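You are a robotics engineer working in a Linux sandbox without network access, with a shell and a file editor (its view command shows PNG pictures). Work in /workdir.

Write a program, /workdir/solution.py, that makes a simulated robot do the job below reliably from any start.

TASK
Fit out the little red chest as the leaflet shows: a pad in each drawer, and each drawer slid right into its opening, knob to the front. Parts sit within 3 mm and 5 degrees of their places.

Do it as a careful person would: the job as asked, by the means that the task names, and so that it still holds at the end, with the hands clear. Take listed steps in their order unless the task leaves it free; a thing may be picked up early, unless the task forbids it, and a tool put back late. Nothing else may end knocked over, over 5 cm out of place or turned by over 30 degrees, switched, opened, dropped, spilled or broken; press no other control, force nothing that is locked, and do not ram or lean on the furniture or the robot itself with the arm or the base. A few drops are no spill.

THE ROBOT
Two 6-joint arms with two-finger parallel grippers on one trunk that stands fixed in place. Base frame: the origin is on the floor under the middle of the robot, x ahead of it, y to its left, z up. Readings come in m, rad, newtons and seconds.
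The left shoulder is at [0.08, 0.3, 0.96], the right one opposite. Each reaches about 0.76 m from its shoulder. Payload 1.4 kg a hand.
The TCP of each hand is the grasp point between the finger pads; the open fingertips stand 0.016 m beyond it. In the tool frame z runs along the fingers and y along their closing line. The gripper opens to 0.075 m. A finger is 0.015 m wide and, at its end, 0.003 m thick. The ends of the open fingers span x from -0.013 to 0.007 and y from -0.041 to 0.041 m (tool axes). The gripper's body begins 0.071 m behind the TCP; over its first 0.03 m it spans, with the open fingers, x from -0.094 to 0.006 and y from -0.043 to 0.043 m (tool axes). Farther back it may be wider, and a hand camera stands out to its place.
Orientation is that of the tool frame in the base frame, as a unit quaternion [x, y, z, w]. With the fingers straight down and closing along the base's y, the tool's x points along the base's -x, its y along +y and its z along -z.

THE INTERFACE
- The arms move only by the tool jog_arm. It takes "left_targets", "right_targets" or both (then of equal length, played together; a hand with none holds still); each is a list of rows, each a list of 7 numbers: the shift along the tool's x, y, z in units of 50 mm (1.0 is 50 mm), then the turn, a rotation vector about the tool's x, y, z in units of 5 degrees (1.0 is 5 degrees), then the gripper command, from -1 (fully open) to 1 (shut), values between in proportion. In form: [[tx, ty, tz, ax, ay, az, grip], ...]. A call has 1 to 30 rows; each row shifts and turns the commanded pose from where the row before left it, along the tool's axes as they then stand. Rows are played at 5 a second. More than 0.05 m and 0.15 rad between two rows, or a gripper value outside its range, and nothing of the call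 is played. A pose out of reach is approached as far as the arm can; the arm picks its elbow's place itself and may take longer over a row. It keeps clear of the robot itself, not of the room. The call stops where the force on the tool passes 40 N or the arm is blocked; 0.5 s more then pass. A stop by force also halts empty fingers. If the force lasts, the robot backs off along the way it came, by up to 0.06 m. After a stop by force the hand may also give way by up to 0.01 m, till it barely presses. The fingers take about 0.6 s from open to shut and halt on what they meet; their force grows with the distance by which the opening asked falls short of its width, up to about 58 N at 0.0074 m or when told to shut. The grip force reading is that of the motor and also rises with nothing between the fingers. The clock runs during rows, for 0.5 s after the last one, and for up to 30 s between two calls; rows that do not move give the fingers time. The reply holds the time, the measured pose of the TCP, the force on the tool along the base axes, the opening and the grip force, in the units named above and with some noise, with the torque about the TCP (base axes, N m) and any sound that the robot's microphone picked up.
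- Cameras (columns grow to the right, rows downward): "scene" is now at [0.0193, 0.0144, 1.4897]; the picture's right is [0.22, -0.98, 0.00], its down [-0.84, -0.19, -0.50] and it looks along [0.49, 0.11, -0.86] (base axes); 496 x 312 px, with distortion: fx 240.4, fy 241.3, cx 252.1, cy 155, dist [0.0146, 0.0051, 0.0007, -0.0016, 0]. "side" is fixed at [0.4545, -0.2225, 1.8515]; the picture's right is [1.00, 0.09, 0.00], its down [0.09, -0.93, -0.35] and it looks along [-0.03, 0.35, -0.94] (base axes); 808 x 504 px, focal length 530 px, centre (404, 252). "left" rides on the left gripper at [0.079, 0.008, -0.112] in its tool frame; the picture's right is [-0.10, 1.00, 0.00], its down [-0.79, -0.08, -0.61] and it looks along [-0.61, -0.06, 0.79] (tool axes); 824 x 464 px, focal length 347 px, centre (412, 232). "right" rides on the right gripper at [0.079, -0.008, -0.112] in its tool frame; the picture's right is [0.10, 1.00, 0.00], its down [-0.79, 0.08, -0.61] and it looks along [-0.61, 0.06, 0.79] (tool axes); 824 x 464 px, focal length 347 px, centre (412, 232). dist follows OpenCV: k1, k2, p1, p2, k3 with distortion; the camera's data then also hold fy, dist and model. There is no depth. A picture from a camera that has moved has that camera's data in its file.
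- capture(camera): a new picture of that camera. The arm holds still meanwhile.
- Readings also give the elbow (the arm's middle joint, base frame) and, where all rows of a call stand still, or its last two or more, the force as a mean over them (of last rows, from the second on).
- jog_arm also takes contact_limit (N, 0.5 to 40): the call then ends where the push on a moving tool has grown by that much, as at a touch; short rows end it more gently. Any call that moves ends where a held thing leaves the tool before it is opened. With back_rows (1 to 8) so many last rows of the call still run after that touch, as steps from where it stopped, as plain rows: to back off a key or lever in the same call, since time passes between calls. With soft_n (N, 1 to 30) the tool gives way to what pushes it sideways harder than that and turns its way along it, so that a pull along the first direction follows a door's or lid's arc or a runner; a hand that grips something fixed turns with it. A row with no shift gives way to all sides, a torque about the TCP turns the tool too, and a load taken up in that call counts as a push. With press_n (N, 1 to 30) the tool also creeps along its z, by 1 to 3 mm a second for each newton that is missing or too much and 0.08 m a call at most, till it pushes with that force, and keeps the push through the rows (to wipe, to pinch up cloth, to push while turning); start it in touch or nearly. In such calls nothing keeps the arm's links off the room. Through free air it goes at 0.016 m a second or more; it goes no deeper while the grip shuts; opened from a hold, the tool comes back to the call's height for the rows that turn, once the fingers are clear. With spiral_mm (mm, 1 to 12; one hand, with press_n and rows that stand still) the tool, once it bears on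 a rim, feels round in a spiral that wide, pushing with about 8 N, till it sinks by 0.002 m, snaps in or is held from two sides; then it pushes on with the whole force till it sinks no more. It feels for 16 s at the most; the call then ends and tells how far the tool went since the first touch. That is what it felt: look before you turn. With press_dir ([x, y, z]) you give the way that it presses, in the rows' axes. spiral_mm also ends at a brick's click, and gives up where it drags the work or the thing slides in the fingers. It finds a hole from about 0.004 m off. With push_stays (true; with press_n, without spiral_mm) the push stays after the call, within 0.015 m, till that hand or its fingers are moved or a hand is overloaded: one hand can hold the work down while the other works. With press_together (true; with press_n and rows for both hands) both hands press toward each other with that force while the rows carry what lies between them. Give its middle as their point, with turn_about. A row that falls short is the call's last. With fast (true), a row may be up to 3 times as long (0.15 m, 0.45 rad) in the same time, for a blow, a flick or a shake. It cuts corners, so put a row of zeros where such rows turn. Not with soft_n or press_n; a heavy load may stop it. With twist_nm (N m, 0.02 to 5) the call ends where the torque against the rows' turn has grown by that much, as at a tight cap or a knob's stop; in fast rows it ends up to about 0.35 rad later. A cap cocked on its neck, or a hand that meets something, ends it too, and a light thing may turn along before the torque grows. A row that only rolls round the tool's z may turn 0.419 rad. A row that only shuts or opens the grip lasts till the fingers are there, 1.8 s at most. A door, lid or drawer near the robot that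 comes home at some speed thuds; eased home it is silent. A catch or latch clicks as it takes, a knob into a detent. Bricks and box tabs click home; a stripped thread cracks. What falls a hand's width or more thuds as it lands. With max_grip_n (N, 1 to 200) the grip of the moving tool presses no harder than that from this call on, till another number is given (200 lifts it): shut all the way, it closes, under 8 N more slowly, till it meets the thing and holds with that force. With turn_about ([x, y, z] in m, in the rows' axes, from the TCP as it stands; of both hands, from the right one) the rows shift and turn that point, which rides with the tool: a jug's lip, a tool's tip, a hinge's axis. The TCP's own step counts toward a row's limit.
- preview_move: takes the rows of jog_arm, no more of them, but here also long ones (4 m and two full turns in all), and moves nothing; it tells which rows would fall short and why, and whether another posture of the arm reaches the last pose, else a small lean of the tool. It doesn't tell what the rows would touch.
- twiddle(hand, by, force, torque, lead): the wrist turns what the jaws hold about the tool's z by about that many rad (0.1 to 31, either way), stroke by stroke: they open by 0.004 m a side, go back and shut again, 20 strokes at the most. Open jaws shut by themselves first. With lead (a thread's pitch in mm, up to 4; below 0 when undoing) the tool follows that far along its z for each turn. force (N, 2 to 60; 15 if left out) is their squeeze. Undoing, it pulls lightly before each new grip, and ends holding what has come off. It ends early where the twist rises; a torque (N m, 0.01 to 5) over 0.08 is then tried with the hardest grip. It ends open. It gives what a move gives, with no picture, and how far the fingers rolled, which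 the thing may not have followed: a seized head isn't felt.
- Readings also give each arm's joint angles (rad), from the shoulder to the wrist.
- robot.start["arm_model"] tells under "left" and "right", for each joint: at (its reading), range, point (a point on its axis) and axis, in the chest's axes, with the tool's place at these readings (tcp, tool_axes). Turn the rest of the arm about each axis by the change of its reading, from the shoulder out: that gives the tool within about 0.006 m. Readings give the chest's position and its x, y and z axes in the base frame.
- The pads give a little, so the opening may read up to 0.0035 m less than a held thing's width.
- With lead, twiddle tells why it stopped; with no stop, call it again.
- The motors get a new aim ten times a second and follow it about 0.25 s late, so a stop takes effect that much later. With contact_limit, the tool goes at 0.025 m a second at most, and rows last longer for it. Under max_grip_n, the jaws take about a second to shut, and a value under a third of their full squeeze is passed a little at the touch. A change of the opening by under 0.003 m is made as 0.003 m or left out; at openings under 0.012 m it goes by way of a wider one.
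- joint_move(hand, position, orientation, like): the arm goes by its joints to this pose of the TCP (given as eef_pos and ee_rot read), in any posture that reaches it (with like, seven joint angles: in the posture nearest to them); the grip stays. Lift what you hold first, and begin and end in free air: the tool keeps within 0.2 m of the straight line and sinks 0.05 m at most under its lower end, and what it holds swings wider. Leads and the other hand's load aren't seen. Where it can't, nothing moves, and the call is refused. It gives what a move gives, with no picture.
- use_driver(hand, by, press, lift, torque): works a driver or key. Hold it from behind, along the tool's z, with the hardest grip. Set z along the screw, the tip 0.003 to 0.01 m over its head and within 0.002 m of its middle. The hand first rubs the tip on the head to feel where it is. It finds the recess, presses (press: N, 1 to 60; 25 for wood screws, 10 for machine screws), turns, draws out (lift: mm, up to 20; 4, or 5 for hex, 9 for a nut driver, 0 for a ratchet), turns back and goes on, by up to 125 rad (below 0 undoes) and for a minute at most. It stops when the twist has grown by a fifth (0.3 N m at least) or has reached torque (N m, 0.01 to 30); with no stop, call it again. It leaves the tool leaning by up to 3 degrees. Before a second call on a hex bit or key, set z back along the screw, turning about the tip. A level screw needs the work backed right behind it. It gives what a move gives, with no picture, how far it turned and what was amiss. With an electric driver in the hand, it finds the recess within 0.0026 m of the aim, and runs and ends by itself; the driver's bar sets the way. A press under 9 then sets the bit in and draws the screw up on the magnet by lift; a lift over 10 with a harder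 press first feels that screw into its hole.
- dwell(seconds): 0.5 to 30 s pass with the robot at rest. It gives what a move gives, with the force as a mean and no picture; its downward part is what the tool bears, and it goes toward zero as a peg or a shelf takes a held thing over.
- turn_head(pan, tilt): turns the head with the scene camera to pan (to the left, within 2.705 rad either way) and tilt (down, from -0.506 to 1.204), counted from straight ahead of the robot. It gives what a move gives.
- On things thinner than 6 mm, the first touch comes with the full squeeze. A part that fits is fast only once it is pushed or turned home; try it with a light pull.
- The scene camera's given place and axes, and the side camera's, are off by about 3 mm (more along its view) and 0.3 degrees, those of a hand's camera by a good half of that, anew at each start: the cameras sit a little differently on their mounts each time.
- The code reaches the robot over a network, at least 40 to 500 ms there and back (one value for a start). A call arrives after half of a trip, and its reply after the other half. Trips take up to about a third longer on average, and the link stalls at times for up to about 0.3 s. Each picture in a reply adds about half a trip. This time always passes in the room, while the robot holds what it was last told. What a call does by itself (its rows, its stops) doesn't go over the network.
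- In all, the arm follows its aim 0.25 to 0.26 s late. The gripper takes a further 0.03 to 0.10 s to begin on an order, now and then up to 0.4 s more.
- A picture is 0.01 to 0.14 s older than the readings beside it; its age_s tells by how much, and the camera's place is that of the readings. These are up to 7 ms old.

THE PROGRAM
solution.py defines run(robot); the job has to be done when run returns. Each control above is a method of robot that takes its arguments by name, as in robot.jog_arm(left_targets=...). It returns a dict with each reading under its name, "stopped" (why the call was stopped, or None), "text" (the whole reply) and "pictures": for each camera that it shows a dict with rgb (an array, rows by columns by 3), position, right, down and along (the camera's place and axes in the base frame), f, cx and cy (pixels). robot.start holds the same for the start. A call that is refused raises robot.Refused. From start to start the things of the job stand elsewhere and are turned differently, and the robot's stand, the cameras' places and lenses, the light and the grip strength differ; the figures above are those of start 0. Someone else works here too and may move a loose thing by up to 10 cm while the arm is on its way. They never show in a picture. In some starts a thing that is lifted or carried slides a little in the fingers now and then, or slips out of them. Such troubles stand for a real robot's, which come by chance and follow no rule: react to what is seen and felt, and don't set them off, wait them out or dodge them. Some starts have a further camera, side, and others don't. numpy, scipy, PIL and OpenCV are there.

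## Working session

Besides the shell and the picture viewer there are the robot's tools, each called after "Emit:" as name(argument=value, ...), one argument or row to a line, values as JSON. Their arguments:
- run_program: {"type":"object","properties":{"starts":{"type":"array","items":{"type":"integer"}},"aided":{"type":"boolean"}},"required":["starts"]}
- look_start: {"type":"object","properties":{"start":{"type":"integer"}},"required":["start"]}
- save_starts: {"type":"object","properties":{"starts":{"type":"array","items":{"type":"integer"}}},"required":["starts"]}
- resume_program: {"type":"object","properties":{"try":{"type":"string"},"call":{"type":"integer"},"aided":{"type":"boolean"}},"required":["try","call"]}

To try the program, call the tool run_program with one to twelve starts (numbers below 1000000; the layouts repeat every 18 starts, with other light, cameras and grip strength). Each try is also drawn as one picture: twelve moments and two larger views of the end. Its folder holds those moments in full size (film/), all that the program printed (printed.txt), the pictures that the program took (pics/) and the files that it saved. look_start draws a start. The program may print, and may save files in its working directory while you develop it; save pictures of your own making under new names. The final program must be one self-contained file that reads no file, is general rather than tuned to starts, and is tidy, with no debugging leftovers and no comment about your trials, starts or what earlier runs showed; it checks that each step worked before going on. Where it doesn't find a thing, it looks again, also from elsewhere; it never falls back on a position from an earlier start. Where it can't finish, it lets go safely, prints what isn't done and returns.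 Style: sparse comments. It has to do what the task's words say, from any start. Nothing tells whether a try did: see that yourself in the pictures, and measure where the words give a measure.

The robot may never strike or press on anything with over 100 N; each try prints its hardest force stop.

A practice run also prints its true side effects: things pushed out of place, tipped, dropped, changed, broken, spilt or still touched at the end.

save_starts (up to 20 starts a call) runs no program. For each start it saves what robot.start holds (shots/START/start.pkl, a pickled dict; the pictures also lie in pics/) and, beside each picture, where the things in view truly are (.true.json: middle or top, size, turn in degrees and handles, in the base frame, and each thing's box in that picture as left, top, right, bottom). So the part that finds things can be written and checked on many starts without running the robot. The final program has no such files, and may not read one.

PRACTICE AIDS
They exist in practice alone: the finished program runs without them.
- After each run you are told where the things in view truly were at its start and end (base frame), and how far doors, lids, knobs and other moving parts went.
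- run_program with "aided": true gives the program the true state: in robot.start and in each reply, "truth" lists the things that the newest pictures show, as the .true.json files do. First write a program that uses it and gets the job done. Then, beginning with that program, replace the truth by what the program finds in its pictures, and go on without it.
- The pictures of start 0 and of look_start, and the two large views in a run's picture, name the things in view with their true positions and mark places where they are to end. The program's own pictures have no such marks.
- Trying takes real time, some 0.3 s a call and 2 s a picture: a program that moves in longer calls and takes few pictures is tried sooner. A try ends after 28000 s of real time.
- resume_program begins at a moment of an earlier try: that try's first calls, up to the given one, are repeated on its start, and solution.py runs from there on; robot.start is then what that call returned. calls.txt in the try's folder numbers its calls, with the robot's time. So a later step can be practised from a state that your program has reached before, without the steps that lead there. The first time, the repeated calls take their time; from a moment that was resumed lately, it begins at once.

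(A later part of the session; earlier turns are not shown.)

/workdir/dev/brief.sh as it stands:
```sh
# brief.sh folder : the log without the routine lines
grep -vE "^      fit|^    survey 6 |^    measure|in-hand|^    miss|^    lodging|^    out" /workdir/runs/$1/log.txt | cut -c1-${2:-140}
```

```bash
cd /workdir; cat src/i_fitter.py
```

```text
# ---------------------------------------------------------------- planning

BLOCKED, FLUSH = 2.5, 0.0015


class NoWay(Trouble):
    pass


def cheapest(cost):
    return np.unravel_index(np.argmin(cost), cost.shape)


def bulk(path, opening):
    return placed(path, hand_balls(opening)).reshape(-1, 4)


class Fitter(Handler):
    """Chooses the next action from the map alone, so that it can go on from whatever has happened."""

    def __init__(self, robot):
        super().__init__(robot)
        self.reserved = []

    def crowding(self, balls, *but):
        """Cost of each row of balls for the parts that are in its way, or nearly."""
        cost = np.zeros(balls.shape[:-2])
        for thing in self.world.things(*but):
            distance = thing.distance(balls)
            cost += np.where(distance > 0.004, 40 * np.maximum(0.014 - distance, 0),
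                             np.inf if thing is self.world.chest else BLOCKED)
        return cost

    def effort(self, paths, opening, *but, margin=0.0):
        """Cost, for each arm, of each path of tool poses; infinite where that arm can't follow it."""
        cost = np.full((2,) + paths.shape[:-3], np.inf)
        for arm, own in zip(self.arms, cost):
            q, slack = arm.joints(paths)
            good = slack.min(-1) > 0.04 + 5 * margin
            if good.any():
                balls = arm.balls(q[good], opening).reshape(good.sum(), -1, 4)
                free = (self.world.room(balls) > 0.007 + margin) & (self.world.headroom(balls) > 0.003)
                strain = 3 * np.maximum(0.22 - slack.min(-1)[good], 0)
                own[good] = np.where(free, strain + self.crowding(balls, *but), np.inf)
            for snag in arm.snags:
                way, angle = gap(paths, snag)
                own += 0.7 * ((way < 0.03) & (angle < 0.2)).any(-1)
        return cost + self.whim(cost.shape)

    def grasping(self, thing, places):
        """Cost of each grasp of the thing at each place, for each arm."""
        return GRASP_COSTS + self.effort(descent(places[:, None] @ GRASPS[thing.kind]), OPENING[thing.kind], thing)

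    def spacing(self, thing, places, solids):
        """Distance of the thing at each place from these balls, seen from above."""
        points = apply(places, grid(*np.linspace(-SHAPES[thing.kind].half, SHAPES[thing.kind].half, 4).T, [0]))
        balls = np.vstack([np.zeros((1, 4)), *solids])
        balls = balls[balls[:, 2] - balls[:, 3] < TABLE + 0.045]
        distance, index = cKDTree(balls[:, :2]).query(points[..., :2])
        return (distance - balls[index, 3]).min(-1)

    def berths(self, thing, places):
        """Cost of leaving the thing at each place."""
        world = self.world
        others = [placed(other.T, outline(other.kind)) for other in world.things(thing)]
        space = np.minimum(self.spacing(thing, places, others + self.reserved[-1:]), world.footing(thing.kind, places))
        good = (space > 0.02) & (world.room(placed(places, outline(thing.kind))) > 0.035)
        unwelcome = self.spacing(thing, places, self.reserved) < 0.025
        return np.where(good, 15 * np.maximum(0.045 - space, 0) + 1.2 * unwelcome, np.inf)

    def places(self, thing):
        places = grid(np.arange(0.24, 0.64, 0.035), np.arange(-0.5, 0.5, 0.035), np.arange(12) * np.pi / 6)
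        places = on_table(*(places + self.random.uniform(-0.5, 0.5, places.shape) * (0.02, 0.02, 0.5)).T)
        return places[self.berths(thing, places) < np.inf]

    def dragging(self, thing):
        """Rows of drags: the place it leads to, what it sweeps, hand poses, opening, shifts, and cost by arm and pose."""
        rows = []
        for hands, opening, shifts, moves in gestures(thing.kind, bool(thing.inside)):
            steps = np.concatenate([shifts[:, :1] + 0.045 * UP, shifts], 1)
            awkward = 0.3 * (1 + hands[:, 2, 2]) + 0.4 * bool(rows)
            awkward += 8 * abs(hands[:, 1, 3] + 0.016 * hands[:, 1, 2]) + (opening > SHUT) * (1 - abs(hands[:, 0, 1])) * 4
            first = self.effort(thing.T @ pose(p=steps[0, :2]) @ hands[:, None], opening, thing) + awkward
            best = np.argsort(first)[:, :12].ravel()
            paths = thing.T @ pose(p=steps)[:, None] @ hands[best, None]
            costs = (self.effort(paths, opening, thing) + awkward[best]).transpose(1, 0, 2)
            for place, way, cost in zip(thing.T @ moves, shifts, costs):
                if cost.min() < np.inf:
                    swept = placed(np.linspace(thing.T, place, 9)[1:], outline(thing.kind)).reshape(-1, 4)
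                    cost += self.crowding(swept, thing) + 6 * gap(place, thing.T)[0]
                    if self.world.room(swept) > 0.004:
                        rows.append((place, swept, hands[best], opening, way, cost))
        return rows

    def remoteness(self, thing, places):
        """Cost of places from which the thing has to be dragged further."""
        hands, opening, *_ = gestures(thing.kind, bool(thing.inside))[0]
        cost = self.effort(descent(places[:, None] @ hands), opening, thing).min((0, 2))
        cost[self.world.footing(thing.kind, places) < 0.005] = np.inf
        return cost + 20 * np.hypot(places[:, 0, 3] - 0.4, np.maximum(abs(places[:, 1, 3]) - 0.3, 0))

    def make_room(self, balls, *but):
        """Move one part out of the way of these balls; returns whether there was one."""
        self.reserved.append(balls)
        for part in self.world.things(self.world.chest, *but):
            if part.distance(balls) <= 0.004:
                if len(self.reserved) > 5:
                    raise Trouble("the parts block each other")
                self.bring(part, rest=lambda grasps: 0.0)
                return True
        return False

    def bring(self, thing, goal=np.inf, rest=lambda grasps: np.inf):
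        """Take the next step towards holding the thing by a grasp that the goal allows, or leaving it at rest.

        goal is the cost of going on with each arm and grasp; rest gives that of each place.
        Returns the arm and the grasp's number once the thing is held in such a way.
        """
        now = self.grasping(thing, thing.T[None])[:, 0]
        holding, places = np.broadcast_to(goal, now.shape), None
        if (now + goal).min() > 1.3:
            drags = [] if askew(thing.T) else self.dragging(thing)
            places = np.array([drag[0] for drag in drags] + list(self.places(thing)))
            grasps = self.grasping(thing, places)
            grasps[grasps >= BLOCKED] = np.inf
            berths = self.berths(thing, places) + 1.5 * gap(places, thing.T)[0]
            for _ in range(3):
                lying = berths + np.minimum(rest(grasps), 1 + (grasps + holding[:, None]).min((0, 2)))
                holding = np.minimum(goal, (grasps + lying[:, None]).min(1))
            costs = np.array([drag[-1].min() for drag in drags]) + 1.5
            onward = lying[:len(drags)]
            if drags and min(onward.min(), (now + holding).min()) == np.inf:
                onward = self.remoteness(thing, places[:len(drags)])
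            if drags and (costs + onward).min() < (now + holding).min():
                place, swept, hands, opening, shifts, cost = drags[np.argmin(costs + onward)]
                a, h = cheapest(cost)
                if not self.make_room(np.vstack([swept, bulk(thing.T @ pose(p=shifts) @ hands[h], opening)]), thing):
                    self.drag(self.arms[a], thing, hands[h], opening, shifts, place)
                return None
        a, g = cheapest(now + holding)
        if (now + holding)[a, g] == np.inf:
            raise NoWay(f"no way to handle the {thing.kind} part")
        grasp = GRASPS[thing.kind][g]
        if self.make_room(bulk(descent(thing.T @ grasp), OPENING[thing.kind]), thing):
            return None
        self.pick(self.arms[a], thing, grasp)
        if holding[a, g] == np.broadcast_to(goal, now.shape)[a, g]:
            return a, g
        self.put(self.arms[a], places[np.argmin(grasps[a, :, g] + lying)])
        return None

    def supply(self, cell):
        """Work towards a pad in this cell's drawer."""
        drawer = self.world.drawers[cell]
        rivals = [other for other, kind in zip(self.world.drawers, PADS) if kind == PADS[cell] and not other.inside]
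        pads = sorted((part for part in self.world.parts if part.kind == PADS[cell]),
                      key=lambda pad: sum(gap(pad.T, other.T)[0] * (1 if other is drawer else -1) for other in rivals))
        paths = drawer.T @ FILLINGS[:, [0, 1, 3]] @ GRASPS[PADS[cell]][:, None, None]
        for pad in pads:
            cost = self.effort(paths, 0.06, drawer, pad)
            with contextlib.suppress(NoWay):
                if cost.min() > 0.7:
                    self.bring(drawer, rest=lambda grasps: 3 * np.sort(grasps, 2)[..., :4].mean(2).min(0))
                elif held := self.bring(pad, np.where(cost < BLOCKED, cost, np.inf).min(2)):
                    self.fill(self.arms[held[0]], drawer, FILLINGS[cost[held].argmin()])
                return
        raise NoWay(f"no way to get a pad into the {drawer.kind} drawer")

    def seat(self, drawer):
        hands = pointing(*grid(np.arange(12) * np.pi / 6, (0.2, 0.45, 0.7), (0, 1.57, -1.57)).T)
        paths = drawer.T @ tamping(drawer.inside[0][1]) @ hands[:, None]
        cost = self.effort(paths, SHUT, drawer) + hands[:, 2, 2]
        a, h = cheapest(cost)
        if not self.make_room(bulk(paths[h], SHUT), drawer):
            self.tamp(self.arms[a], drawer, hands[h])

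    def level(self, part):
        """Work towards a fallen part lying flat: lift it off, or take away what it leans on."""
        if self.grasping(part, part.T[None]).min() < BLOCKED:
            self.bring(part, rest=lambda grasps: 0.0)
        elif not self.make_room(placed(part.T, outline(part.kind) + (0, 0, 0, 0.006)), part):
            part.lose()
            raise NoWay(f"no way to lift the {part.kind} part")

    def access(self, chests, cell, margin=0.0):
        """Cost of sliding this cell's drawer into the chest at these poses, by arm, pose, grasp and side."""
        world = self.world
        ways = chests[:, None, None] @ SLIDINGS[cell][:, [0, 4, -1]]
        paths = ways[:, None] @ GRASPS["teal"][:SLIDING_GRASPS, None, None]
        but = world.chest, world.drawers[cell]
        cost = self.effort(paths, 0.068, *but, margin=margin)
        pokes = self.effort(chests[:, None, None] @ poking(cell, 0.04), SHUT, *world.things(), margin=margin)
        return cost + pokes.min((0, 2))[:, None, None]

    def corridor(self, chest):
        return placed(chest, grid(np.linspace(-0.07, 0.07, 8), np.linspace(-0.18, -0.05, 8), [0.02], [0.01]))

    def turn_chest(self, cell):
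        """Search for pushes after which the chest's front can be reached, and make the first."""
        world, chest = self.world, self.world.chest
        parts = world.things(chest)

        def final(states, margin):
            """Cost of the chest staying at these poses."""
            cost = np.max([self.access(states, c, margin).min((0, 2, 3)) for c in range(cell, 4)], 0)
            return np.minimum(cost, 1.5) + np.where(cost < np.inf, 0, np.inf)

        def standing(states):
            return (world.footing("chest", states) > 0.015) & (world.room(placed(states, outline("chest"))) > 0.012)

        def hit(balls):
            return np.array([part.distance(balls) <= 0.004 for part in parts], bool)

        goals = on_table(*grid(np.arange(0.26, 0.64, 0.03), np.arange(-0.4, 0.4, 0.03), np.arange(24) * np.pi / 12).T)
        goals = goals[standing(goals)]
        entries = goals[:, None] @ np.array([SLIDINGS[c, 0, i] for c in (0, 3) for i in (0, -1)]) @ GRASPS["teal"][0]
        goals = goals[np.any([arm.joints(entries)[1].min(1) > 0.1 for arm in self.arms], 0)]
        goals = goals[world.room(self.corridor(goals)) > 0.035]
        if not len(goals):
            raise Trouble("no place for the chest")
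        goals = cKDTree(np.c_[goals[:, :2, 3] / 0.035, goals[:, :2, 0] / 0.35])

        moves = pushed(PUSH_TWISTS, 1.0)
        hands = np.stack([PUSH_FRAMES @ shift(-0.016), moves @ PUSH_FRAMES], 1)[:, None] @ PUSH_HANDS[:, None]
        beam, best = [(0.0, chest.T, [], np.zeros(len(parts), bool))], (np.inf, None)
        for _ in range(18):
            grown = []
            for cost, state, plan, moved in beam:
                after = state @ moves
                efforts = PUSH_COSTS + self.effort(state @ hands, SHUT, *world.things(), margin=0.004)
                for stroke in np.flatnonzero(standing(after) & (efforts.min((0, 2)) < np.inf)):
                    a, h = cheapest(efforts[:, stroke])
                    going_on = bool(plan) and plan[-1][0] == stroke and efforts[plan[-1][1], stroke, plan[-1][2]] < 1
                    a, h = plan[-1][1:3] if going_on else (a, h)
                    balls = np.vstack([bulk(state @ hands[stroke, h], SHUT),
                                       placed(after[stroke], outline("chest") + (0, 0, 0, 0.006))])
                    now = moved | hit(balls)
                    price = (0.4 if going_on else 1.0) + efforts[a, stroke, h] + 1.2 * (now.sum() - moved.sum())
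                    price += 15 * max(min(np.hypot(*(after[stroke, :3, 3] - arm.base)[:2]) for arm in self.arms) - 0.5, 0)
                    grown.append((cost + price, after[stroke], plan + [(stroke, a, h, balls)], now))
            if not grown:
                break
            states = np.array([node[1] for node in grown])
            costs = np.array([node[0] for node in grown])
            to_go = goals.query(np.c_[states[:, :2, 3] / 0.035, states[:, :2, 0] / 0.35])[0]
            for i in [i for i in np.argsort(costs) if to_go[i] < 0.8 and costs[i] < best[0]][:25]:
                total = costs[i] + 2 * final(states[i, None], 0.008)[0]
                if total < best[0]:
                    best = total, grown[i]
            beam, taken = [], set()
            for i in np.argsort(costs + 0.9 * to_go):
                key = tuple(np.round(np.r_[states[i, :2, 3] / 0.02, yaw_of(states[i]) / 0.2]))
                if key not in taken and len(beam) < 14 and costs[i] + 0.4 * to_go[i] + 0.4 < best[0]:
                    beam.append(grown[i])
                    taken.add(key)
        if best[1] is None:
            raise Trouble("no way to push the chest round")
        _, state, plan, _ = best[1]
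        count = 1 + (len(plan) > 1 and plan[1][:3] == plan[0][:3])
        self.reserved += [np.vstack([self.corridor(state)] + [step[3] for step in plan])]
        if not self.make_room(np.vstack([step[3] for step in plan[:count]])):
            stroke, a, h, _ = plan[0]
            self.push(self.arms[a], stroke, h, count)

    def fetch(self):
        """Bring in a part that lies out of reach, before the chest comes to stand in the way."""
        for part in self.world.parts:
            if self.grasping(part, part.T[None]).min() == np.inf:
                with contextlib.suppress(NoWay):
                    self.bring(part, rest=lambda grasps: 3 * grasps.min((0, 2)))
                    return True
        return False

    def install(self, cell):
        """Work towards this cell's drawer being in the chest."""
        world, chest, drawer = self.world, self.world.chest, self.world.drawers[cell]
        cost = self.access(chest.T[None], cell)[:, 0]
        if cost.min() == np.inf:
            return self.fetch() or self.turn_chest(cell)
        self.reserved.append(self.corridor(chest.T))
        a, g, side = cheapest(cost)
        way = chest.T @ SLIDINGS[cell, side]
        if self.make_room(np.vstack([bulk(way @ GRASPS[drawer.kind][g], 0.068),
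                                     *placed(way, outline(drawer.kind) + (0, 0, 0, 0.006))]), drawer):
            return
        goal = np.full((2, len(GRASP_COSTS)), np.inf)
        goal[:, :SLIDING_GRASPS] = np.where(cost < BLOCKED, cost, np.inf).min(2)
        if held := self.bring(drawer, goal):
            self.slide(self.arms[held[0]], cell, SLIDINGS[cell, cost[held].argmin()])

    def close(self, cell):
        world = self.world
        paths = world.chest.T @ poking(cell, world.out[cell])
        cost = self.effort(paths, SHUT, world.chest)
        a, style = cheapest(cost)
        if cost.min() == np.inf:
            self.turn_chest(cell)
        elif not self.make_room(bulk(paths[style], SHUT)):
            self.poke(self.arms[a], cell, style)

    def advance(self):
        """Do the next thing that the job needs; returns False when nothing is left."""
        world, cell = self.world, len(self.world.out)
        self.reserved = []
        if fallen := [part for part in world.parts if askew(part.T)]:
            self.level(fallen[0])
        elif world.out and max(world.out) > FLUSH:
            self.close(int(np.argmax(world.out)))
        elif cell == 4:
            return False
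        elif not self.front_known:
            self.find_front()
        elif not world.drawers[cell].inside:
            if self.access(world.chest.T[None], cell).min() < np.inf:
                self.reserved.append(self.corridor(world.chest.T))
            self.reserved.append(np.zeros((0, 4)))
            self.supply(cell)
        elif not world.drawers[cell].seated():
            self.seat(world.drawers[cell])
        else:
            self.install(cell)
        return True

    def set_down(self, arm):
        """Put the load on a free spot nearby, away from whatever has gone missing."""
        world, thing = self.world, arm.load
        view = self.head_view(*HEAD[0])
        self.review(view)
        self.find(view, LEVEL)
        self.reserved = [np.array([[*lost.last[:3, 3], 0.14] for lost in self.missing()]).reshape(-1, 4)]
        places = np.concatenate([[flat(thing.last), flat(arm.pose @ arm.held)], self.places(thing)])
        cost = self.effort(descent(places @ inv(arm.held)), OPENING[thing.kind])[self.arms.index(arm)]
        cost += self.berths(thing, places).clip(0, 9) + 3 * gap(places, arm.pose @ arm.held)[0]
        for i in np.argsort(cost)[:3]:
            if cost[i] < np.inf and arm.load and not arm.empty():
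                with contextlib.suppress(Trouble):
                    self.put(arm, places[i])
        if arm.load:
            self.let_go(arm)

    def free_hands(self):
        """Let go safely of whatever is held, and park the arms."""
        arm, load = self.busy, self.busy and self.busy.load
        if arm:
            if load and not arm.empty():
                self.withdraw(arm, 0.02)
                self.set_down(arm)
            if self.missing() or self.setbacks > 1:
                self.withdraw(arm, max(TABLE + 0.14 - arm.pose[2, 3], 0.02))
        for arm in self.arms:
            if arm is self.busy or abs(arm.q - PARK).max() > 0.2:
                self.park(arm)
        if load in self.missing():
            self.seek(load)
            self.free_hands()

    def work(self):
        troubles = 0
        for _ in range(120):
            try:
                self.free_hands()
                if troubles > 20:
                    return
                self.survey()
                if not self.advance():
                    return
                self.setbacks = max(self.setbacks - 1, 0)
            except (Trouble, self.robot.Refused) as trouble:
                print("Looking again:", trouble)
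                troubles += 1
                self.setbacks += 1
                if troubles > 24:
                    return

    def left_undone(self):
        world = self.world
        for cell, drawer in enumerate(world.drawers):
            if not drawer.seated():
                yield f"no pad is seated in the {drawer.kind} drawer"
            if cell >= len(world.out) or world.out[cell] > FLUSH:
                yield f"the {drawer.kind} drawer isn't home in its opening"


def run(robot):
    fitter = Fitter(robot)
    fitter.work()
    with contextlib.suppress(Trouble, robot.Refused):
        fitter.free_hands()
    undone = "; ".join(fitter.left_undone())
    print(f"Not done: {undone}" if undone else "Each drawer has its pad and is home")
```

```bash
cd /workdir; cat src/h_handler.py
```

```text
# ---------------------------------------------------------------- handling

class Handler(Observer):
    """The single actions. Each measures first, checks what it did, and raises Trouble if that is amiss."""

    def reach(self, arm, T):
        q, slack = arm.joints(T)
        if slack < 0:
            raise Trouble(f"out of the {arm.name} arm's reach")
        self.travel(arm, q)

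    def holding(self, arm):
        least, most = (0.024, 0.05) if arm.load.kind in PADS else (0.051, 0.059)
        return least < arm.opening < most

    def regard(self, arm, view):
        """Find the load between the fingers anew, as it may have slid."""
        load, others = arm.load.squeezed(arm.opening), self.world.items()
        fits = [refit(view, load, arm.pose @ arm.held, others, GRIPPED, SLIPPED)]
        if fits[0][1] < 0.33:
            fits += [fit(view, load, arm.pose @ ry(swing) @ arm.held, others, SLIPPED) for swing in (0.2, -0.2)]
        T, support, _ = max(fits, key=lambda f: f[1] * len(edge_matches(view, load.items(f[0]) + others, 3)[0]))
        if support < 0.28 or not self.holding(arm):
            raise Trouble(f"the {arm.load.kind} part isn't held as it should be")
        arm.held = inv(arm.pose) @ T

    def release(self, arm, T):
        """Open the fingers; their load is then taken to be at T."""
        thing, arm.load = arm.load, None
        arm.grip(OPENING[thing.kind] - 0.004)
        thing.T = T

    def withdraw(self, arm, height=0.04):
        arm.follow([arm.nearest(raised(arm.pose, height))], SLOW)

    def pick(self, arm, thing, grasp):
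        arm.grip(OPENING[thing.kind])
        view = self.inspect(arm, thing, thing.T @ grasp)
        if thing.kind in DRAWERS and knob_lead(view, thing, self.world.items(thing)) < -0.15:
            thing.T = turned(thing.T)
            raise Trouble(f"the {thing.kind} drawer's knob is at its other end")
        if thing.inside:
            self.check_pad(view, thing)
        above, at = descent(thing.T @ grasp)
        if self.world.clearance(placed(at, hand_balls(arm.opening)), thing) < 0.001:
            raise Trouble(f"no room for the fingers at the {thing.kind} part")
        self.reach(arm, above)
        arm.settle(above, 0.003)
        arm.line([at], SLOW)
        if gap(arm.pose, at)[0] > 0.009:
            raise Trouble(f"the fingers met something at the {thing.kind} part")
        arm.settle(at, 0.002)
        held = inv(arm.pose) @ thing.T
        arm.grip(0.0)
        arm.load, arm.held = thing, held
        thing.lose()
        if not self.holding(arm):
            self.release(arm, thing.last)
            self.withdraw(arm)
            raise Trouble(f"the fingers missed the {thing.kind} part")
        arm.line([above], SLOW)
        self.regard(arm, arm.look())

    def put(self, arm, place):
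        self.reach(arm, raised(place, 0.03) @ inv(arm.held))
        with contextlib.suppress(Trouble):
            self.regard(arm, arm.look())
        if arm.opening < SHUT:
            raise Trouble(f"the {arm.load.kind} part has slipped out")
        arm.line([raised(place, 0.008) @ inv(arm.held)], SLOW)
        arm.line([raised(place, -0.001) @ inv(arm.held)], CREEP, False)
        self.release(arm, flat(arm.pose @ arm.held))
        self.withdraw(arm)

    def let_go(self, arm):
        """Lower the load where it is, for want of a way to a better place."""
        thing, T = arm.load, arm.pose @ arm.held
        with contextlib.suppress(Trouble):
            arm.follow([arm.nearest(raised(arm.pose, TABLE - corners(thing.kind, T)[:, 2].min()))], CREEP, False)
        self.release(arm, flat(T))
        thing.lose()
        self.withdraw(arm)

    def drag(self, arm, thing, hand, opening, shifts, place):
        """Move a part over the table with the fingertips."""
        arm.grip(opening)
        self.inspect(arm, thing, thing.T @ hand)
        stroke = pose(p=shifts @ flat(thing.T)[:3, :3].T) @ thing.T @ hand
        self.reach(arm, raised(stroke[0], 0.045))
        arm.settle(raised(stroke[0], 0.04), 0.003)
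        arm.line([raised(stroke[0], 0.01)], SLOW)
        arm.snags.append(stroke[0])
        stroke = raised(stroke, -0.008 * bool(thing.inside))
        try:
            arm.line(stroke[:1], CREEP, False)
            arm.grip(0.0 if opening > SHUT else SHUT)
            thing.T = place
            arm.line(stroke[1:], 2 * CREEP, False)
        finally:
            arm.grip(opening)
        back = (stroke[0] - stroke[-1])[:3, 3]
        arm.line([pose(p=0.015 * UP + 0.005 * back / np.linalg.norm(back)) @ arm.pose], CREEP, False)
        self.withdraw(arm)

    def push(self, arm, stroke, style, count):
        """Push the chest at one spot, the fingers following that spot as it turns."""
        chest, hand, lag = self.world.chest, PUSH_HANDS[style], 0.014 if HOOKED[style] else 0.004
        arm.grip(SHUT)
        yaw = np.arctan2(*(chest.T[:3, 3] - arm.base)[1::-1])
        self.inspect(arm, chest, pose(p=chest.T[:3, 3]) @ rz(yaw) @ shift(-0.09, 0, 0.07) @ tool(0, 0.3))
        states = chest.T @ pushed(PUSH_TWISTS[stroke], np.linspace(0, count, 4 * count + 1))
        frames = states @ PUSH_FRAMES[stroke]
        self.reach(arm, frames[0] @ shift(-0.016) @ hand)
        arm.line([frames[0] @ shift(-0.002) @ hand], SLOW)
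        chest.T = states[len(states) // 2]
        arm.line(frames @ shift(lag) @ hand, 2 * CREEP, False)
        chest.T = states[-1]
        arm.line([frames[-1] @ shift(-0.018) @ hand], SLOW)

    def fill(self, arm, drawer, filling):
        """Set the held pad into the drawer, and see that it lies on the drawer's floor."""
        pad = arm.load
        self.regard(arm, self.inspect(arm, drawer, drawer.T @ filling[0] @ inv(arm.held)))
        self.reach(arm, drawer.T @ filling[0] @ inv(arm.held))
        self.regard(arm, arm.look())
        path = drawer.T @ filling @ inv(arm.held)
        arm.settle(path[0], 0.002)
        arm.line(path[1:2], SLOW)
        arm.settle(path[1], 0.002)
        arm.line(path[2:], CREEP, False)
        self.release(arm, None)
        for _ in range(4):
            if arm.opening < 0.056:
                arm.grip(0.04)
                arm.line([raised(arm.pose, 0.005)], CREEP, False)
                arm.grip(0.062)
        self.withdraw(arm)
        drawer.inside = [(pad.kind, SEATED)]
        self.world.parts.remove(pad)
        self.check_pad(self.inspect(arm, drawer, path[-1]), drawer)

    def check_pad(self, view, drawer):
        kind = drawer.inside[0][0]
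        place = lodging(view, drawer, kind)
        drawer.inside = [] if place is None else [(kind, place)]
        if place is None:
            self.world.parts.append(Thing(kind, last=drawer.T))
        if not drawer.seated():
            raise Trouble(f"the {drawer.kind} drawer's pad isn't seated")

    def tamp(self, arm, drawer, hand):
        """Stroke a pad that is caught on the rim into its drawer, and press it down."""
        arm.grip(SHUT)
        near = drawer.T @ shift(z=0.05) @ hand
        self.inspect(arm, drawer, near)
        above, *stroke = drawer.T @ tamping(drawer.inside[0][1]) @ hand
        self.reach(arm, above)
        arm.line(stroke, CREEP, False)
        self.withdraw(arm)
        self.check_pad(self.inspect(arm, drawer, near), drawer)

    def sight(self, arm):
        """Measure the chest and the load in one picture; returns the load's pose in the chest's frame."""
        view, chest = arm.look(), self.world.chest
        T, support, _ = refit(view, chest, chest.T, arm.carried(arm.pose), NEAR, ROUGH)
        if support < 0.22:
            raise Trouble("the chest isn't where it was")
        chest.T = T
        self.regard(arm, view)
        return inv(T) @ arm.pose @ arm.held

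    def guide(self, arm, stage):
        """Lead the held drawer through these poses in the chest's frame; returns how far its back is off."""
        arm.line(self.world.chest.T @ stage @ inv(arm.held), CREEP, False)
        return ((self.sight(arm) - stage[-1]) @ (0, 0.045, 0, 1))[:3]

    def slide(self, arm, cell, sliding):
        """Slide the held drawer half way into its cell."""
        world, chest = self.world, self.world.chest
        self.regard(arm, self.inspect(arm, chest, chest.T @ sliding[0] @ inv(arm.held)))
        self.reach(arm, chest.T @ sliding[0] @ inv(arm.held))
        try:
            self.sight(arm)
            arm.line(chest.T @ sliding[1:2] @ inv(arm.held), CREEP, False)
            arm.settle(chest.T @ sliding[1] @ inv(arm.held))
            self.sight(arm)
            miss = self.guide(arm, sliding[2:-1])
            note('    miss', np.round(miss * 1000, 1))
            if np.linalg.norm(miss) > 0.008:
                self.front_known = cell > 0
                raise Trouble(f"the {arm.load.kind} drawer missed its opening")
            to_go = (sliding[-1] - sliding[-2])[1, 3] - miss[1]
            for _ in range(4):
                if to_go > 0.007 and np.hypot(miss[0], miss[2]) < 0.008:
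                    step = min(to_go + 0.002, 0.025)
                    miss = self.guide(arm, sliding[-1:] @ shift(y=step - to_go))
                    to_go -= step + miss[1]
                    note('    miss', np.round(miss * 1000, 1), 'to go %.0f' % (1000 * to_go))
            if to_go > 0.02 or np.hypot(miss[0], miss[2]) > 0.006:
                raise Trouble(f"the {arm.load.kind} drawer jams in its opening")
        except Trouble:
            depth = (inv(sliding[0]) @ inv(chest.T) @ arm.pose @ arm.held)[1, 3]
            arm.line([pose(p=-depth * chest.T[:3, 1]) @ arm.pose], 2 * CREEP, False)
            raise
        self.release(arm, None)
        world.set_in(cell, (home(cell) - sliding[-1])[1, 3] + to_go)
        arm.line([raised(arm.pose, 0.012), pose(p=0.03 * UP - 0.02 * chest.T[:3, 1]) @ arm.pose], SLOW)

    def gauge(self, arm, near):
        """Measure how far the drawers in the chest stand out."""
        world, chest = self.world, self.world.chest
        view = self.inspect(arm, chest, near)
        for i, drawer in enumerate(world.drawers[:len(world.out)]):
            others = [item for item in chest.items() if item[0] not in (drawer.kind, *PADS)]
            T, support, _ = fit(view, drawer, chest.T @ home(i) @ shift(y=-world.out[i]), others, DRAWN)
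            if support > 0.3:
                world.set_in(i, -(inv(chest.T @ home(i)) @ T)[1, 3])
            elif world.out[i] > 0.02 and i == len(world.out) - 1:
                T = locate(view, drawer, world.spots(), view.open, others, ROUGH)
                if T is not None and not askew(T):
                    world.take_out(flat(T))
                    raise Trouble(f"the {drawer.kind} drawer has fallen out of its opening")

    def poke(self, arm, cell, style):
        """Push a drawer home by its knob."""
        world, chest = self.world, self.world.chest
        arm.grip(SHUT)
        self.gauge(arm, chest.T @ poking(cell, world.out[cell])[style, 0])
        start, end = chest.T @ poking(cell, world.out[cell])[style]
        self.reach(arm, start)
        arm.settle(start)
        arm.line([end], 1.5 * CREEP, False)
        world.set_in(cell, min(world.out[cell] / 2, 0.002))
        arm.line([pose(p=-0.025 * chest.T[:3, 1]) @ end], SLOW)
        self.gauge(arm, arm.pose)
```

```bash
cd /workdir; cat src/f_motions.py src/e_world.py
```

```text
# ---------------------------------------------------------------- the hand's paths round the things

SHUT = 0.002
PUSH_STEP = 0.04, 0.6
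TIP = shift(0.003, 0, -0.016)


def grasp_pose(tips, end, lean, back):
    """The tool in a part's frame: fingers on its long sides, the camera facing that end of it."""
    sin, cos = np.sin(lean), np.cos(lean)
    at = shift(0, -end * (back + 0.010 * sin + 0.003 * cos), tips + 0.016 * cos + 0.003 * sin)
    return at @ tool(end * np.pi / 2, lean)


def grasp_poses(tips, *styles):
    return np.array([grasp_pose(tips, end, *style) for end in (1, -1) for style in styles + ((-0.3, -0.02),)])


GRASPS = {**dict.fromkeys(DRAWERS, grasp_poses(0.007, (0.55, 0.03), (0.75, 0.03), (0.3, 0.03),
                                               (0.3, 0), (0.55, 0), (0, 0))),
          **dict.fromkeys(PADS, grasp_poses(0.0125, (0.3, 0), (0.55, 0), (0, 0),
                                            (0.72, 0), (0.3, 0.015), (0.55, 0.015)))}
GRASP_COSTS = np.tile(np.r_[0.03 * np.arange(6), 0.4], 2)
OPENING = {**dict.fromkeys(DRAWERS, 0.072), **dict.fromkeys(PADS, 0.066)}
SLIDING_GRASPS = 2


def descent(T):
    return np.stack([raised(T, 0.035), T], -3)


def filling(end):
    """A pad's poses in its drawer's frame: one end dips in and finds its wall, then the other follows."""
    inside, depth, pitch = np.array([(0.01, -0.018, 0.2), (0.01, 0.008, 0.2), (-0.005, 0.008, 0.2),
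                                     (-0.007, 0.006, 0)]).T
    return shift(0, end * (0.042 - inside), 0.030 - depth) @ rx(-end * pitch) @ shift(y=-end * 0.0415)


FILLINGS = np.array([filling(end) @ rz(yaw) for end in (1, -1) for yaw in (0, np.pi)])


def tamping(place):
    """The fingertips' way in a drawer's frame, from the raised part of a pad that lies there to its seat."""
    rise = place[2, :2] + place[:2, 3]
    spot = np.r_[rise / abs(rise).max() * (0.012, 0.026), 0.022]
    start, seat = apply(place, spot)[0], apply(SEATED, spot)[0]
    beyond = seat - np.r_[0.007 * rise / np.linalg.norm(rise), 0]
    return pose(p=np.array([start + 0.025 * UP, start - 0.003 * UP, np.r_[beyond[:2], start[2] - 0.008],
                            beyond - 0.006 * UP]))


def sliding(cell, side):
    """A drawer's poses in the chest's frame: a lower corner enters first and settles into the cell's."""
    wall, depth, floor, yaw, pitch = np.array([
        (0.005, -0.022, 0.006, 0.13, 0.12), (0.005, -0.008, 0.005, 0.13, 0.12), (0.005, 0.005, 0.005, 0.13, 0.12),
        (0.001, 0.005, -0.001, 0.13, 0.12), (-0.0015, 0.009, -0.001, 0.13, 0.1), (-0.001, 0.015, -0.001, 0.04, 0.05),
        (0.0007, 0.053, 0.0003, 0, 0)]).T
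    corner = home(cell) @ shift(side * (CELL_HALF - wall), depth - 0.045, floor)
    return corner @ rz(side * yaw) @ rx(pitch) @ shift(-side * 0.028, -0.045)


SLIDINGS = np.array([[sliding(cell, side) for side in (1, -1)] for cell in range(4)])


def poking(cell, out):
    """The tool's poses in the chest's frame as the edge of the shut fingers pushes a knob home."""
    fingers = tool(np.pi / 2, np.array([[0.6], [0.78]])) @ shift(0.016, 0, -0.0085)
    return home(cell) @ shift(0, np.array([-out - 0.014, 0.006]) - 0.060, 0.015) @ fingers


def pointing(yaw, lean, roll):
    """The tool with the tip of its shut fingers at the origin."""
    return tool(yaw, lean) @ rz(roll) @ TIP


def drawer_hands(floor):
    """Tool poses in a drawer's frame with the fingertips on its floor and the rest clear of its walls."""
    styles = grid(np.arange(12) * np.pi / 6, (0.15, 0.35, 0.5, 0.62, 0.9), np.arange(8) * np.pi / 4)
    hands = raised(pointing(*styles.T), floor + 0.003)
    balls = placed(hands, hand_balls(SHUT))
    height = balls[..., 2] - balls[..., 3]
    within = np.where(height[..., None] < 0.033, balls[..., :2], 0)
    low, high = within.min(1), within.max(1)
    play = ((0.042, 0.07) - (high - low)) / 2
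    good = (play > 0).all(1) & (height.min(1) > floor)
    return np.concatenate([(shift(*(play * (0, end) - (low + high) / 2).T) @ hands)[good] for end in (0, 1, -1)])


def pinch_hands():
    """Tool poses in a pad's frame that take it by one end, straight or a little askance."""
    hands = []
    for end, lean, yaw, tilt in grid((1, -1), (0.9, 0.7, 0.4, 0, -0.5), (0, 0.25, -0.25), (0, 0.2, -0.2)):
        tips = shift(0, -end * (0.031 - 0.02 * abs(yaw)), 0.009 + 0.03 * abs(tilt))
        hands.append(tips @ rz(end * np.pi / 2 + yaw) @ tool(0, lean) @ rx(tilt) @ shift(-0.003, 0, -0.016))
    return np.array(hands)


def push_hands(height, top):
    """Tool poses that touch the plane x = 0, up to the height top, with the fingertips alone."""
    styles = grid((0, 0.6, -0.6, 1.15, -1.15), (0.3, 0.55, 0.85) + (1.15,) * (top < 0.03), np.arange(8) * np.pi / 4)
    hands = raised(pointing(*styles.T), height)
    x, _, z, r = np.moveaxis(placed(hands, hand_balls(SHUT)), -1, 0)
    low, high = (np.where(part, x + r, -1).max(1)
                 for part in (z < height + 0.014, (z > height + 0.034) & (z - r < top + 0.012)))
    return (shift(-low) @ hands)[(high < low - 0.005) & ((z - r).min(1) > 0.6 * height)]


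def hook_hands():
    """Tool poses that reach over the chest and touch the top edge of the plane x = 0 from beyond it."""
    turns = pointing(*grid(np.pi + np.array((0, 0.4, -0.4, 0.8, -0.8)), (0.55, 0.68), [0]).T)
    return shift(-0.021 * turns[:, 0, 2] / turns[:, 2, 2] - 0.005 * abs(turns[:, 0, 1]), 0, 0.07) @ turns


def strokes(kind):
    """Spots to push at, in the middle and at both ends of each face, and how the thing then moves (vx, vy, turn)."""
    half, frames, twists = SHAPES[kind].half, [], []
    for face, end in itertools.product(range(4), (0, 1, -1)):
        yaw, (depth, width) = face * np.pi / 2, np.roll(half, face)
        aside = end * (width - 0.011)
        turn = -aside / np.sum((0.75 * half + 0.006) ** 2)
        frames.append(rz(yaw) @ shift(-depth, aside))
        twists.append(np.r_[rz(yaw)[:2, 0], turn] / np.hypot(1 / PUSH_STEP[0], turn / PUSH_STEP[1]))
    return np.array(frames), np.array(twists)


def pushed(twist, share):
    vx, vy, turn = np.moveaxis(twist * np.asarray(share)[..., None], -1, 0)
    return rz(turn / 2) @ shift(vx * np.sinc(turn / 2 / np.pi), vy * np.sinc(turn / 2 / np.pi)) @ rz(turn / 2)


PUSH_HANDS = np.concatenate([push_hands(0.026, 0.091), hook_hands()])
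HOOKED = PUSH_HANDS[:, 2, 3] > 0.06
PUSH_FRAMES, PUSH_TWISTS = strokes("chest")
PUSH_COSTS = np.where(HOOKED, np.tile((0.2, np.inf, np.inf), 4)[:, None],
                      np.repeat((0, np.inf, 0, 0), 3)[:, None])


@functools.lru_cache(maxsize=None)
def gestures(kind, filled):
    """Ways to move a part over the table, in its frame: tool poses, opening, the hand's shifts, the part's moves.

    A drawer is drawn along by its floor; a pad is pinched at one end, or nudged.
    """
    angle, length = grid(np.arange(16) * np.pi / 8, (0.03, 0.05, 0.075, 0.1, 0.13, 0.16, 0.2)).T
    ways = np.c_[np.cos(angle), np.sin(angle), 0 * angle]
    slack = 1 / (abs(ways[:, :2]) / (0.012, 0.025)).max(1) if kind in DRAWERS and not filled else 0.0
    draws = np.linspace(0, ways.T * (length + slack + 0.006), 3).transpose(2, 0, 1), pose(p=ways * length[:, None])
    if kind in DRAWERS:
        return [(drawer_hands(0.025 if filled else 0.005), SHUT, *draws)]
    found = [(pinch_hands(), WIDEST, *draws)]
    for frame, twist in zip(*strokes(kind)):
        moves = pushed(twist, np.outer((0.7, 1.4), (0, 0.5, 1)))
        shifts = (moves @ frame @ shift(np.array((-0.012, 0.004, 0.004))) - frame)[..., :3, 3]
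        found.append((frame @ push_hands(0.009, 0.022), SHUT, shifts, moves[:, -1]))
    return found



# ---------------------------------------------------------------- the table and what is on it

STEP = 0.01
GROUND = grid(np.arange(80) * STEP + 0.1, np.arange(160) * STEP - 0.8)
WITHIN_REACH = np.hypot(GROUND[:, 0] - 0.06, abs(GROUND[:, 1]) - 0.3) < 0.85


def home(cell):
    return shift(CELL_X * (-1, 1)[cell % 2], FRONT + 0.045, CELL_Z[cell // 2])


def corners(kind, T, margin=0.0):
    if kind == "leaflet":
        w, h = LEAFLET_SIZE
        board = apply(rx(np.pi / 2 - LEAFLET_LEAN), grid((-w / 2, w / 2), (0, h), [0.0]))
        return apply(T, np.vstack([board, grid((-w / 2, w / 2), [0.193], [0.0])]))
    return apply(T, grid(*zip(SHAPES[kind].lo.min(0) - margin, SHAPES[kind].hi.max(0) + margin)))


@functools.lru_cache(maxsize=None)
def outline(kind):
    """Small balls round a thing's sides."""
    (w, d), h = SHAPES[kind].half - 0.003, SHAPES[kind].height - 0.003
    heights = np.linspace(0.003, h, 4 if kind == "chest" else 2)
    balls = [grid((-w, w), np.linspace(-d, d, 7), heights, [0.003]),
             grid(np.linspace(-w, w, int(w / 0.007))[1:-1], (-d, d), heights, [0.003])]
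    return np.vstack(balls + [[(0, -0.054, 0.015, 0.007)]] * (kind in DRAWERS))


def box_distance(balls, T, half):
    """Least distance of each row of balls from a box."""
    top = T[2, 3] + abs(T[2, :3]) @ half
    low = (balls[..., 2] - balls[..., 3]).reshape(-1, balls.shape[-2]).min(0) < top + 0.04
    balls = balls[..., low, :]
    out = abs((balls[..., :3] - T[:3, 3].astype(np.float32)) @ T[:3, :3].astype(np.float32)) - np.float32(half)
    x, y, z = np.moveaxis(np.maximum(out, 0), -1, 0)
    return (np.sqrt(x * x + y * y + z * z) - balls[..., 3]).min(-1, initial=0.04)


class Thing:
    """A thing of the job, with what is inside it; T is None while it is held or its place is unknown."""

    def __init__(self, kind, last=None):
        self.kind, self.inside, self.T, self.last = kind, [], None, last

    def seated(self):
        return bool(self.inside) and np.allclose(self.inside[0][1], SEATED)

    def lose(self):
        self.last, self.T = self.T, None

    def squeezed(self, width):
        return Thing((self.kind, round(width, 4))) if self.kind in PADS else self

    def items(self, T=None):
        T = self.T if T is None else T
        return [(self.kind, T)] + [(kind, T @ place) for kind, place in self.inside]

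    def distance(self, balls):
        found = []
        for kind, T in self.items():
            shape = SHAPES[kind]
            if kind == self.kind or kind in DRAWERS:
                found.append(box_distance(balls, T @ shift(z=shape.height / 2), np.r_[shape.half, shape.height / 2]))
            if kind in DRAWERS:
                found.append(box_distance(balls, T @ shift(0, -0.0525, 0.015), np.array([0.006, 0.0075, 0.006])))
        return np.min(found, 0)


class World:
    """Where the leaflet, the chest and the loose parts are, and where the table top is bare."""

    def __init__(self):
        self.leaflet = self.ground = self.bare = None
        self.chest, self.drawers = Thing("chest"), [Thing(kind) for kind in DRAWERS]
        self.parts = self.drawers + [Thing(kind) for kind in PADS]
        self.out = []

    def set_in(self, cell, out):
        """Note that this cell's drawer is in the chest and stands out by so much."""
        self.out[cell:cell + 1] = [out]
        self.parts = [part for part in self.parts if part is not self.drawers[cell]]
        self.chest.inside = [item for i, out in enumerate(self.out)
                             for item in self.drawers[i].items(home(i) @ shift(y=-out))]

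    def take_out(self, T):
        """Note that the drawer set in last stands on the table after all."""
        drawer = self.drawers[len(self.out) - 1]
        drawer.T, self.out, self.parts = T, self.out[:-1], self.parts + [drawer]
        self.chest.inside = self.chest.inside[:2 * len(self.out)]

    def things(self, *but):
        return [thing for thing in [self.chest] + self.parts if thing.T is not None and thing not in but]

    def items(self, *but):
        return [item for thing in self.things(*but) for item in thing.items()]

    def spots(self):
        keep = WITHIN_REACH.copy()
        if self.leaflet is not None:
            local = apply(inv(self.leaflet), np.c_[GROUND, np.zeros(len(GROUND))])
            keep &= (local[:, 1] < -0.015) | (abs(local[:, 0]) > 0.225)
        if self.ground is not None:
            keep &= self.bare.ravel() > 0
        return GROUND[keep]

    def map_ground(self, view):
        """Find how far each spot lies inside the bare table top; the job's things count as bare."""
        light, tint = tones(cv2.GaussianBlur(view.rgb, (0, 0), 0.7))
        bare = (np.linalg.norm(tint, axis=2) < 0.035) & (light > -0.55) & (light < 0.4)
        bare = np.maximum(bare * view.open, 1 - view.beside([corners(*item, 0.008) for item in self.items()], 2))
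        bare = view.sample(bare, view.project(np.c_[GROUND, np.full(len(GROUND), TABLE)])) > 0.7
        bare = bare.reshape(80, 160).astype(np.uint8)
        cells = np.round((np.vstack([corners(*item) for item in self.items()])[:, :2] - GROUND[0]) / STEP)
        known = cv2.fillConvexPoly(np.zeros_like(bare), cv2.convexHull(cells[:, ::-1].astype(np.int32)), 1)
        bare = cv2.morphologyEx(bare | known, cv2.MORPH_OPEN, np.ones((5, 5), np.uint8)) | known
        labels = cv2.connectedComponents(bare, connectivity=4)[1]
        bare = (labels == labels[known > 0][0]) & (cv2.distanceTransform(1 - known, cv2.DIST_L2, 5) * STEP < 0.14)
        self.ground = np.maximum(cv2.distanceTransform(bare.astype(np.uint8), cv2.DIST_L2, 5) * STEP, 0.03 * known)
        self.ground = self.ground.astype(np.float32)
        self.bare = cv2.dilate(np.float32(self.ground > 0), np.ones((7, 7), np.uint8))

    def footing(self, kind, places):
        """How far inside the bare table top a thing would stand at these places."""
        cells = (corners(kind, places)[..., :2] - GROUND[0]) / STEP
        return View.sample(self.ground, cells[..., ::-1]).min(-1)

    def room(self, balls):
        """Distance of each row of balls from the robot's beam and shoulders, and from the leaflet."""
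        x, y, z, r = np.moveaxis(balls, -1, 0)
        shoulder = np.sqrt((x - 0.06) ** 2 + (abs(y) - 0.3) ** 2 + (z - z.clip(0.88, 1.0)) ** 2) - r - 0.063
        found = np.minimum(box_distance(balls, shift(0.05, 0, 0.85), np.array([0.127, 0.43, 0.058])), shoulder.min(-1))
        if self.leaflet is not None:
            board = self.leaflet @ rx(np.pi / 2 - LEAFLET_LEAN) @ shift(0, LEAFLET_SIZE[1] / 2, -0.04)
            found = np.minimum(found, box_distance(balls, board, np.r_[np.divide(LEAFLET_SIZE, 2), 0.04] + 0.008))
        return found

    def headroom(self, balls):
        """Height of each row of balls over the table, or over what may lie beyond its bare part."""
        height = balls[..., 2] - balls[..., 3] - TABLE
        if self.ground is not None:
            cells = (balls[..., :2] - GROUND[0]) / STEP
            height = height - 0.05 * (1 - View.sample(self.bare, cells[..., ::-1]))
        return height.min(-1)

    def overhang(self, kind, places):
        """Whether a part carried at these places is over another thing (1), close to that or not (0)."""
        w, d = SHAPES[kind].half
        balls = placed(places, grid((-w, w), (-d, 0, d), [0.0], [0.0]))
        balls[..., 2] = TABLE + 0.01
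        return np.clip(1 - np.min([thing.distance(balls) for thing in self.things()], 0, initial=1) / 0.02, 0, 1)

    def clearance(self, balls, *but):
        return np.min([self.room(balls)] + [thing.distance(balls) for thing in self.things(*but)], 0)
```

```bash
cd /workdir/dev; bash brief.sh 025_start113 160 | head -120; ls ../runs/025_start113 | head -20
```

```text
cwd /workdir/runs/025_start113 [[0.436, 0.078, 0.785]]
    survey 7 chest None > (434,79,71) | chest(436,78,71 z45)
    survey 7 teal None > (258,-250,-39) | drawer(262,-250,-39 z15)
    survey 7 yellow None > (591,133,-108) | drawer(593,130,-110 z15)
    survey 7 pink None > (306,-113,-167) | drawer(308,-112,-169 z15)
    survey 7 purple None > (657,207,-154) | drawer(659,206,-152 z15)
    survey 7 black None > (500,-311,47) | brooch(501,-309,-133 z11)
    survey 7 black None > (628,-40,72) | brooch(629,-40,-109 z11)
    survey 7 cream None > (712,15,26) | ring(712,14,-154 z11)
    survey 7 cream None > (522,-147,102) | ring(521,-146,-79 z11)
   7 find_front 
    contrast 0.14626694 24 20
  13 pick right black (500,-311,47) g9
  27 fill right teal (258,-250,-39)
  41 drag left black (628,-40,72)>(628,-79,107)  lean 0.5
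    survey 64 black (628,-79,107) > (628,-82,94) | brooch(629,-83,-86 z11)
  64 pick left yellow (591,133,-108) g4
  77 put left (408,-79,-92)
  91 drag left cream (712,15,26)>(593,121,26) pinch lean 0.9
    survey 110 cream (593,121,26) > (608,123,47) | ring(606,121,-131 z11)
 110 push left (433,79,71) stroke 10 x1 hand 1 > (461,63,50)
 124 push left (459,62,50) stroke 7 x2 hand 33 > (401,23,18)
 139 drag right yellow (409,-80,-92)>(403,-240,-92)  lean 0.2
 164 seek yellow last (403,-240,-92)
    survey 167 yellow (403,-240,-92) > (405,-135,-96) | drawer(404,-147,-95 z31 t76)
 167 level yellow 404.8 -134.5 767.3 / 62.1 56.5 -80.5
 167 pick left pink (306,-113,-167) g4
 183 put left (277,-117,177)
 195 level yellow 404.8 -134.5 767.3 / 62.1 56.5 -80.5
   !! level no way to lift the yellow part
 203 seek yellow last (405,-135,-96)
    survey 220 yellow None > (390,195,-44) | 
 220 pick left teal (263,-249,-39) g8
 240 put left (309,-247,-26)
 258 seek yellow last (390,195,-44)
    survey 260 yellow (390,195,-44) > (303,148,-50) | 
 260 level yellow 303.2 147.6 782.9 / -45.2 5.3 -47.3
 260 pick left yellow (303,148,-50) g0
   !! pick the yellow part isn't where it was
   !! level the yellow part isn't where it was
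 274 seek yellow last (303,148,-50)
    survey 281 yellow None > (388,99,-74) | 
 282 level yellow 388.2 99.1 760.0 / 20.6 32.6 -71.1
   !! level no way to lift the yellow part
 294 seek yellow last (388,99,-74)
    survey 297 yellow None > (271,32,-46) | 
 297 pick right teal (306,-245,-26) g1
 309 slide right cell 0 side 1 (402,23,18)
      play 312 9 lag [ -8. -16. -34.] at [ 426. -128.  805.] q3 1.67
   !! slide the right arm was stopped: it fell short
      play 313 2 lag [ -8. -16. -33.] at [ 426. -128.  804.] q3 1.67
 314 set_down 
 317 put right (389,-188,-29)
      play 320 6 lag [-10.  -5. -23.] at [ 379. -216.  782.] q3 2.49
      play 321 16 lag [-14.  -7. -34.] at [ 383. -214.  781.] q3 2.50
   !! put the right arm was stopped: it fell short
      play 322 2 lag [-14.  -8. -34.] at [ 383. -214.  781.] q3 2.50
 322 put right (382,-185,-50)
      play 326 4 lag [-19.  -4. -21.] at [ 368. -207.  776.] q3 2.74
      play 327 15 lag [-23.  -4. -26.] at [ 375. -205.  773.] q3 2.72
    survey 334 teal (404,-180,-49) > (417,-188,-49) | drawer(400,-187,86 z15 t180) brooch(402,-180,-50 z44)
    survey 334 yellow None > (402,-178,-55) | drawer(403,-180,-50 z45) drawer(400,-187,86 z15 t180) brooch(402,-180,-50 z44)
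    survey 336 yellow (402,-178,-55) > (402,-177,-52) | drawer(403,-180,-50 z45) drawer(400,-187,86 z15 t180) brooch(402,-180,-50 z44)
    survey 338 yellow (402,-177,-52) > (402,-177,-55) | drawer(403,-180,-50 z45) drawer(400,-187,86 z15 t180) brooch(402,-180,-50 z44)
    survey 340 yellow (402,-177,-55) > (401,-178,-53) | drawer(403,-180,-50 z45) drawer(400,-187,86 z15 t180) brooch(402,-180,-50 z44)
    survey 342 yellow (401,-178,-53) > (402,-177,-53) | drawer(403,-180,-50 z45) drawer(400,-187,86 z15 t180) brooch(402,-180,-50 z44)
    survey 344 yellow (402,-177,-53) > (402,-177,-52) | drawer(403,-180,-50 z45) drawer(400,-187,86 z15 t180) brooch(402,-180,-50 z44)
    survey 346 yellow (402,-177,-52) > (402,-178,-55) | drawer(403,-180,-50 z45) drawer(400,-187,86 z15 t180) brooch(402,-180,-50 z44)
    survey 348 yellow (402,-178,-55) > (402,-178,-54) | drawer(403,-180,-50 z45) drawer(400,-187,86 z15 t180) brooch(402,-180,-50 z44)
    survey 350 yellow (402,-178,-54) > (402,-177,-53) | drawer(403,-180,-50 z45) drawer(400,-187,86 z15 t180) brooch(402,-180,-50 z44)
    survey 352 yellow (402,-177,-53) > (402,-178,-54) | drawer(403,-180,-50 z45) drawer(400,-187,86 z15 t180) brooch(402,-180,-50 z44)
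    survey 354 yellow (402,-178,-54) > (402,-177,-52) | drawer(403,-180,-50 z45) drawer(400,-187,86 z15 t180) brooch(402,-180,-50 z44)
    survey 356 yellow (402,-177,-52) > (402,-177,-52) | drawer(403,-180,-50 z45) drawer(400,-187,86 z15 t180) brooch(402,-180,-50 z44)
    survey 358 yellow (402,-177,-52) > (401,-177,-53) | drawer(403,-180,-50 z45) drawer(400,-187,86 z15 t180) brooch(402,-180,-50 z44)
    survey 360 yellow (401,-177,-53) > (402,-178,-55) | drawer(403,-180,-50 z45) drawer(400,-187,86 z15 t180) brooch(402,-180,-50 z44)
    survey 362 yellow (402,-178,-55) > (402,-178,-55) | drawer(403,-180,-50 z45) drawer(400,-187,86 z15 t180) brooch(402,-180,-50 z44)
    survey 364 yellow (402,-178,-55) > (402,-178,-55) | drawer(403,-180,-50 z45) drawer(400,-187,86 z15 t180) brooch(402,-180,-50 z44)
    survey 366 yellow (402,-178,-55) > (402,-177,-53) | drawer(403,-180,-50 z45) drawer(400,-187,86 z15 t180) brooch(402,-180,-50 z44)
end calls 366 clock 840.6 real 783
calls.txt
f0009_chest.pkl
f0017_black.pkl
f0027_sqblack.pkl
f0029_sqblack.pkl
f0029_teal.pkl
f0031_sqblack.pkl
f0037_teal.pkl
f0050_black.pkl
f0068_yellow.pkl
f0077_yellow.pkl
f0081_yellow.pkl
f0095_cream.pkl
f0113_chest.pkl
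f0127_chest.pkl
f0142_yellow.pkl
f0167_yellow.pkl
f0175_pink.pkl
f0183_pink.pkl
f0185_pink.pkl
```

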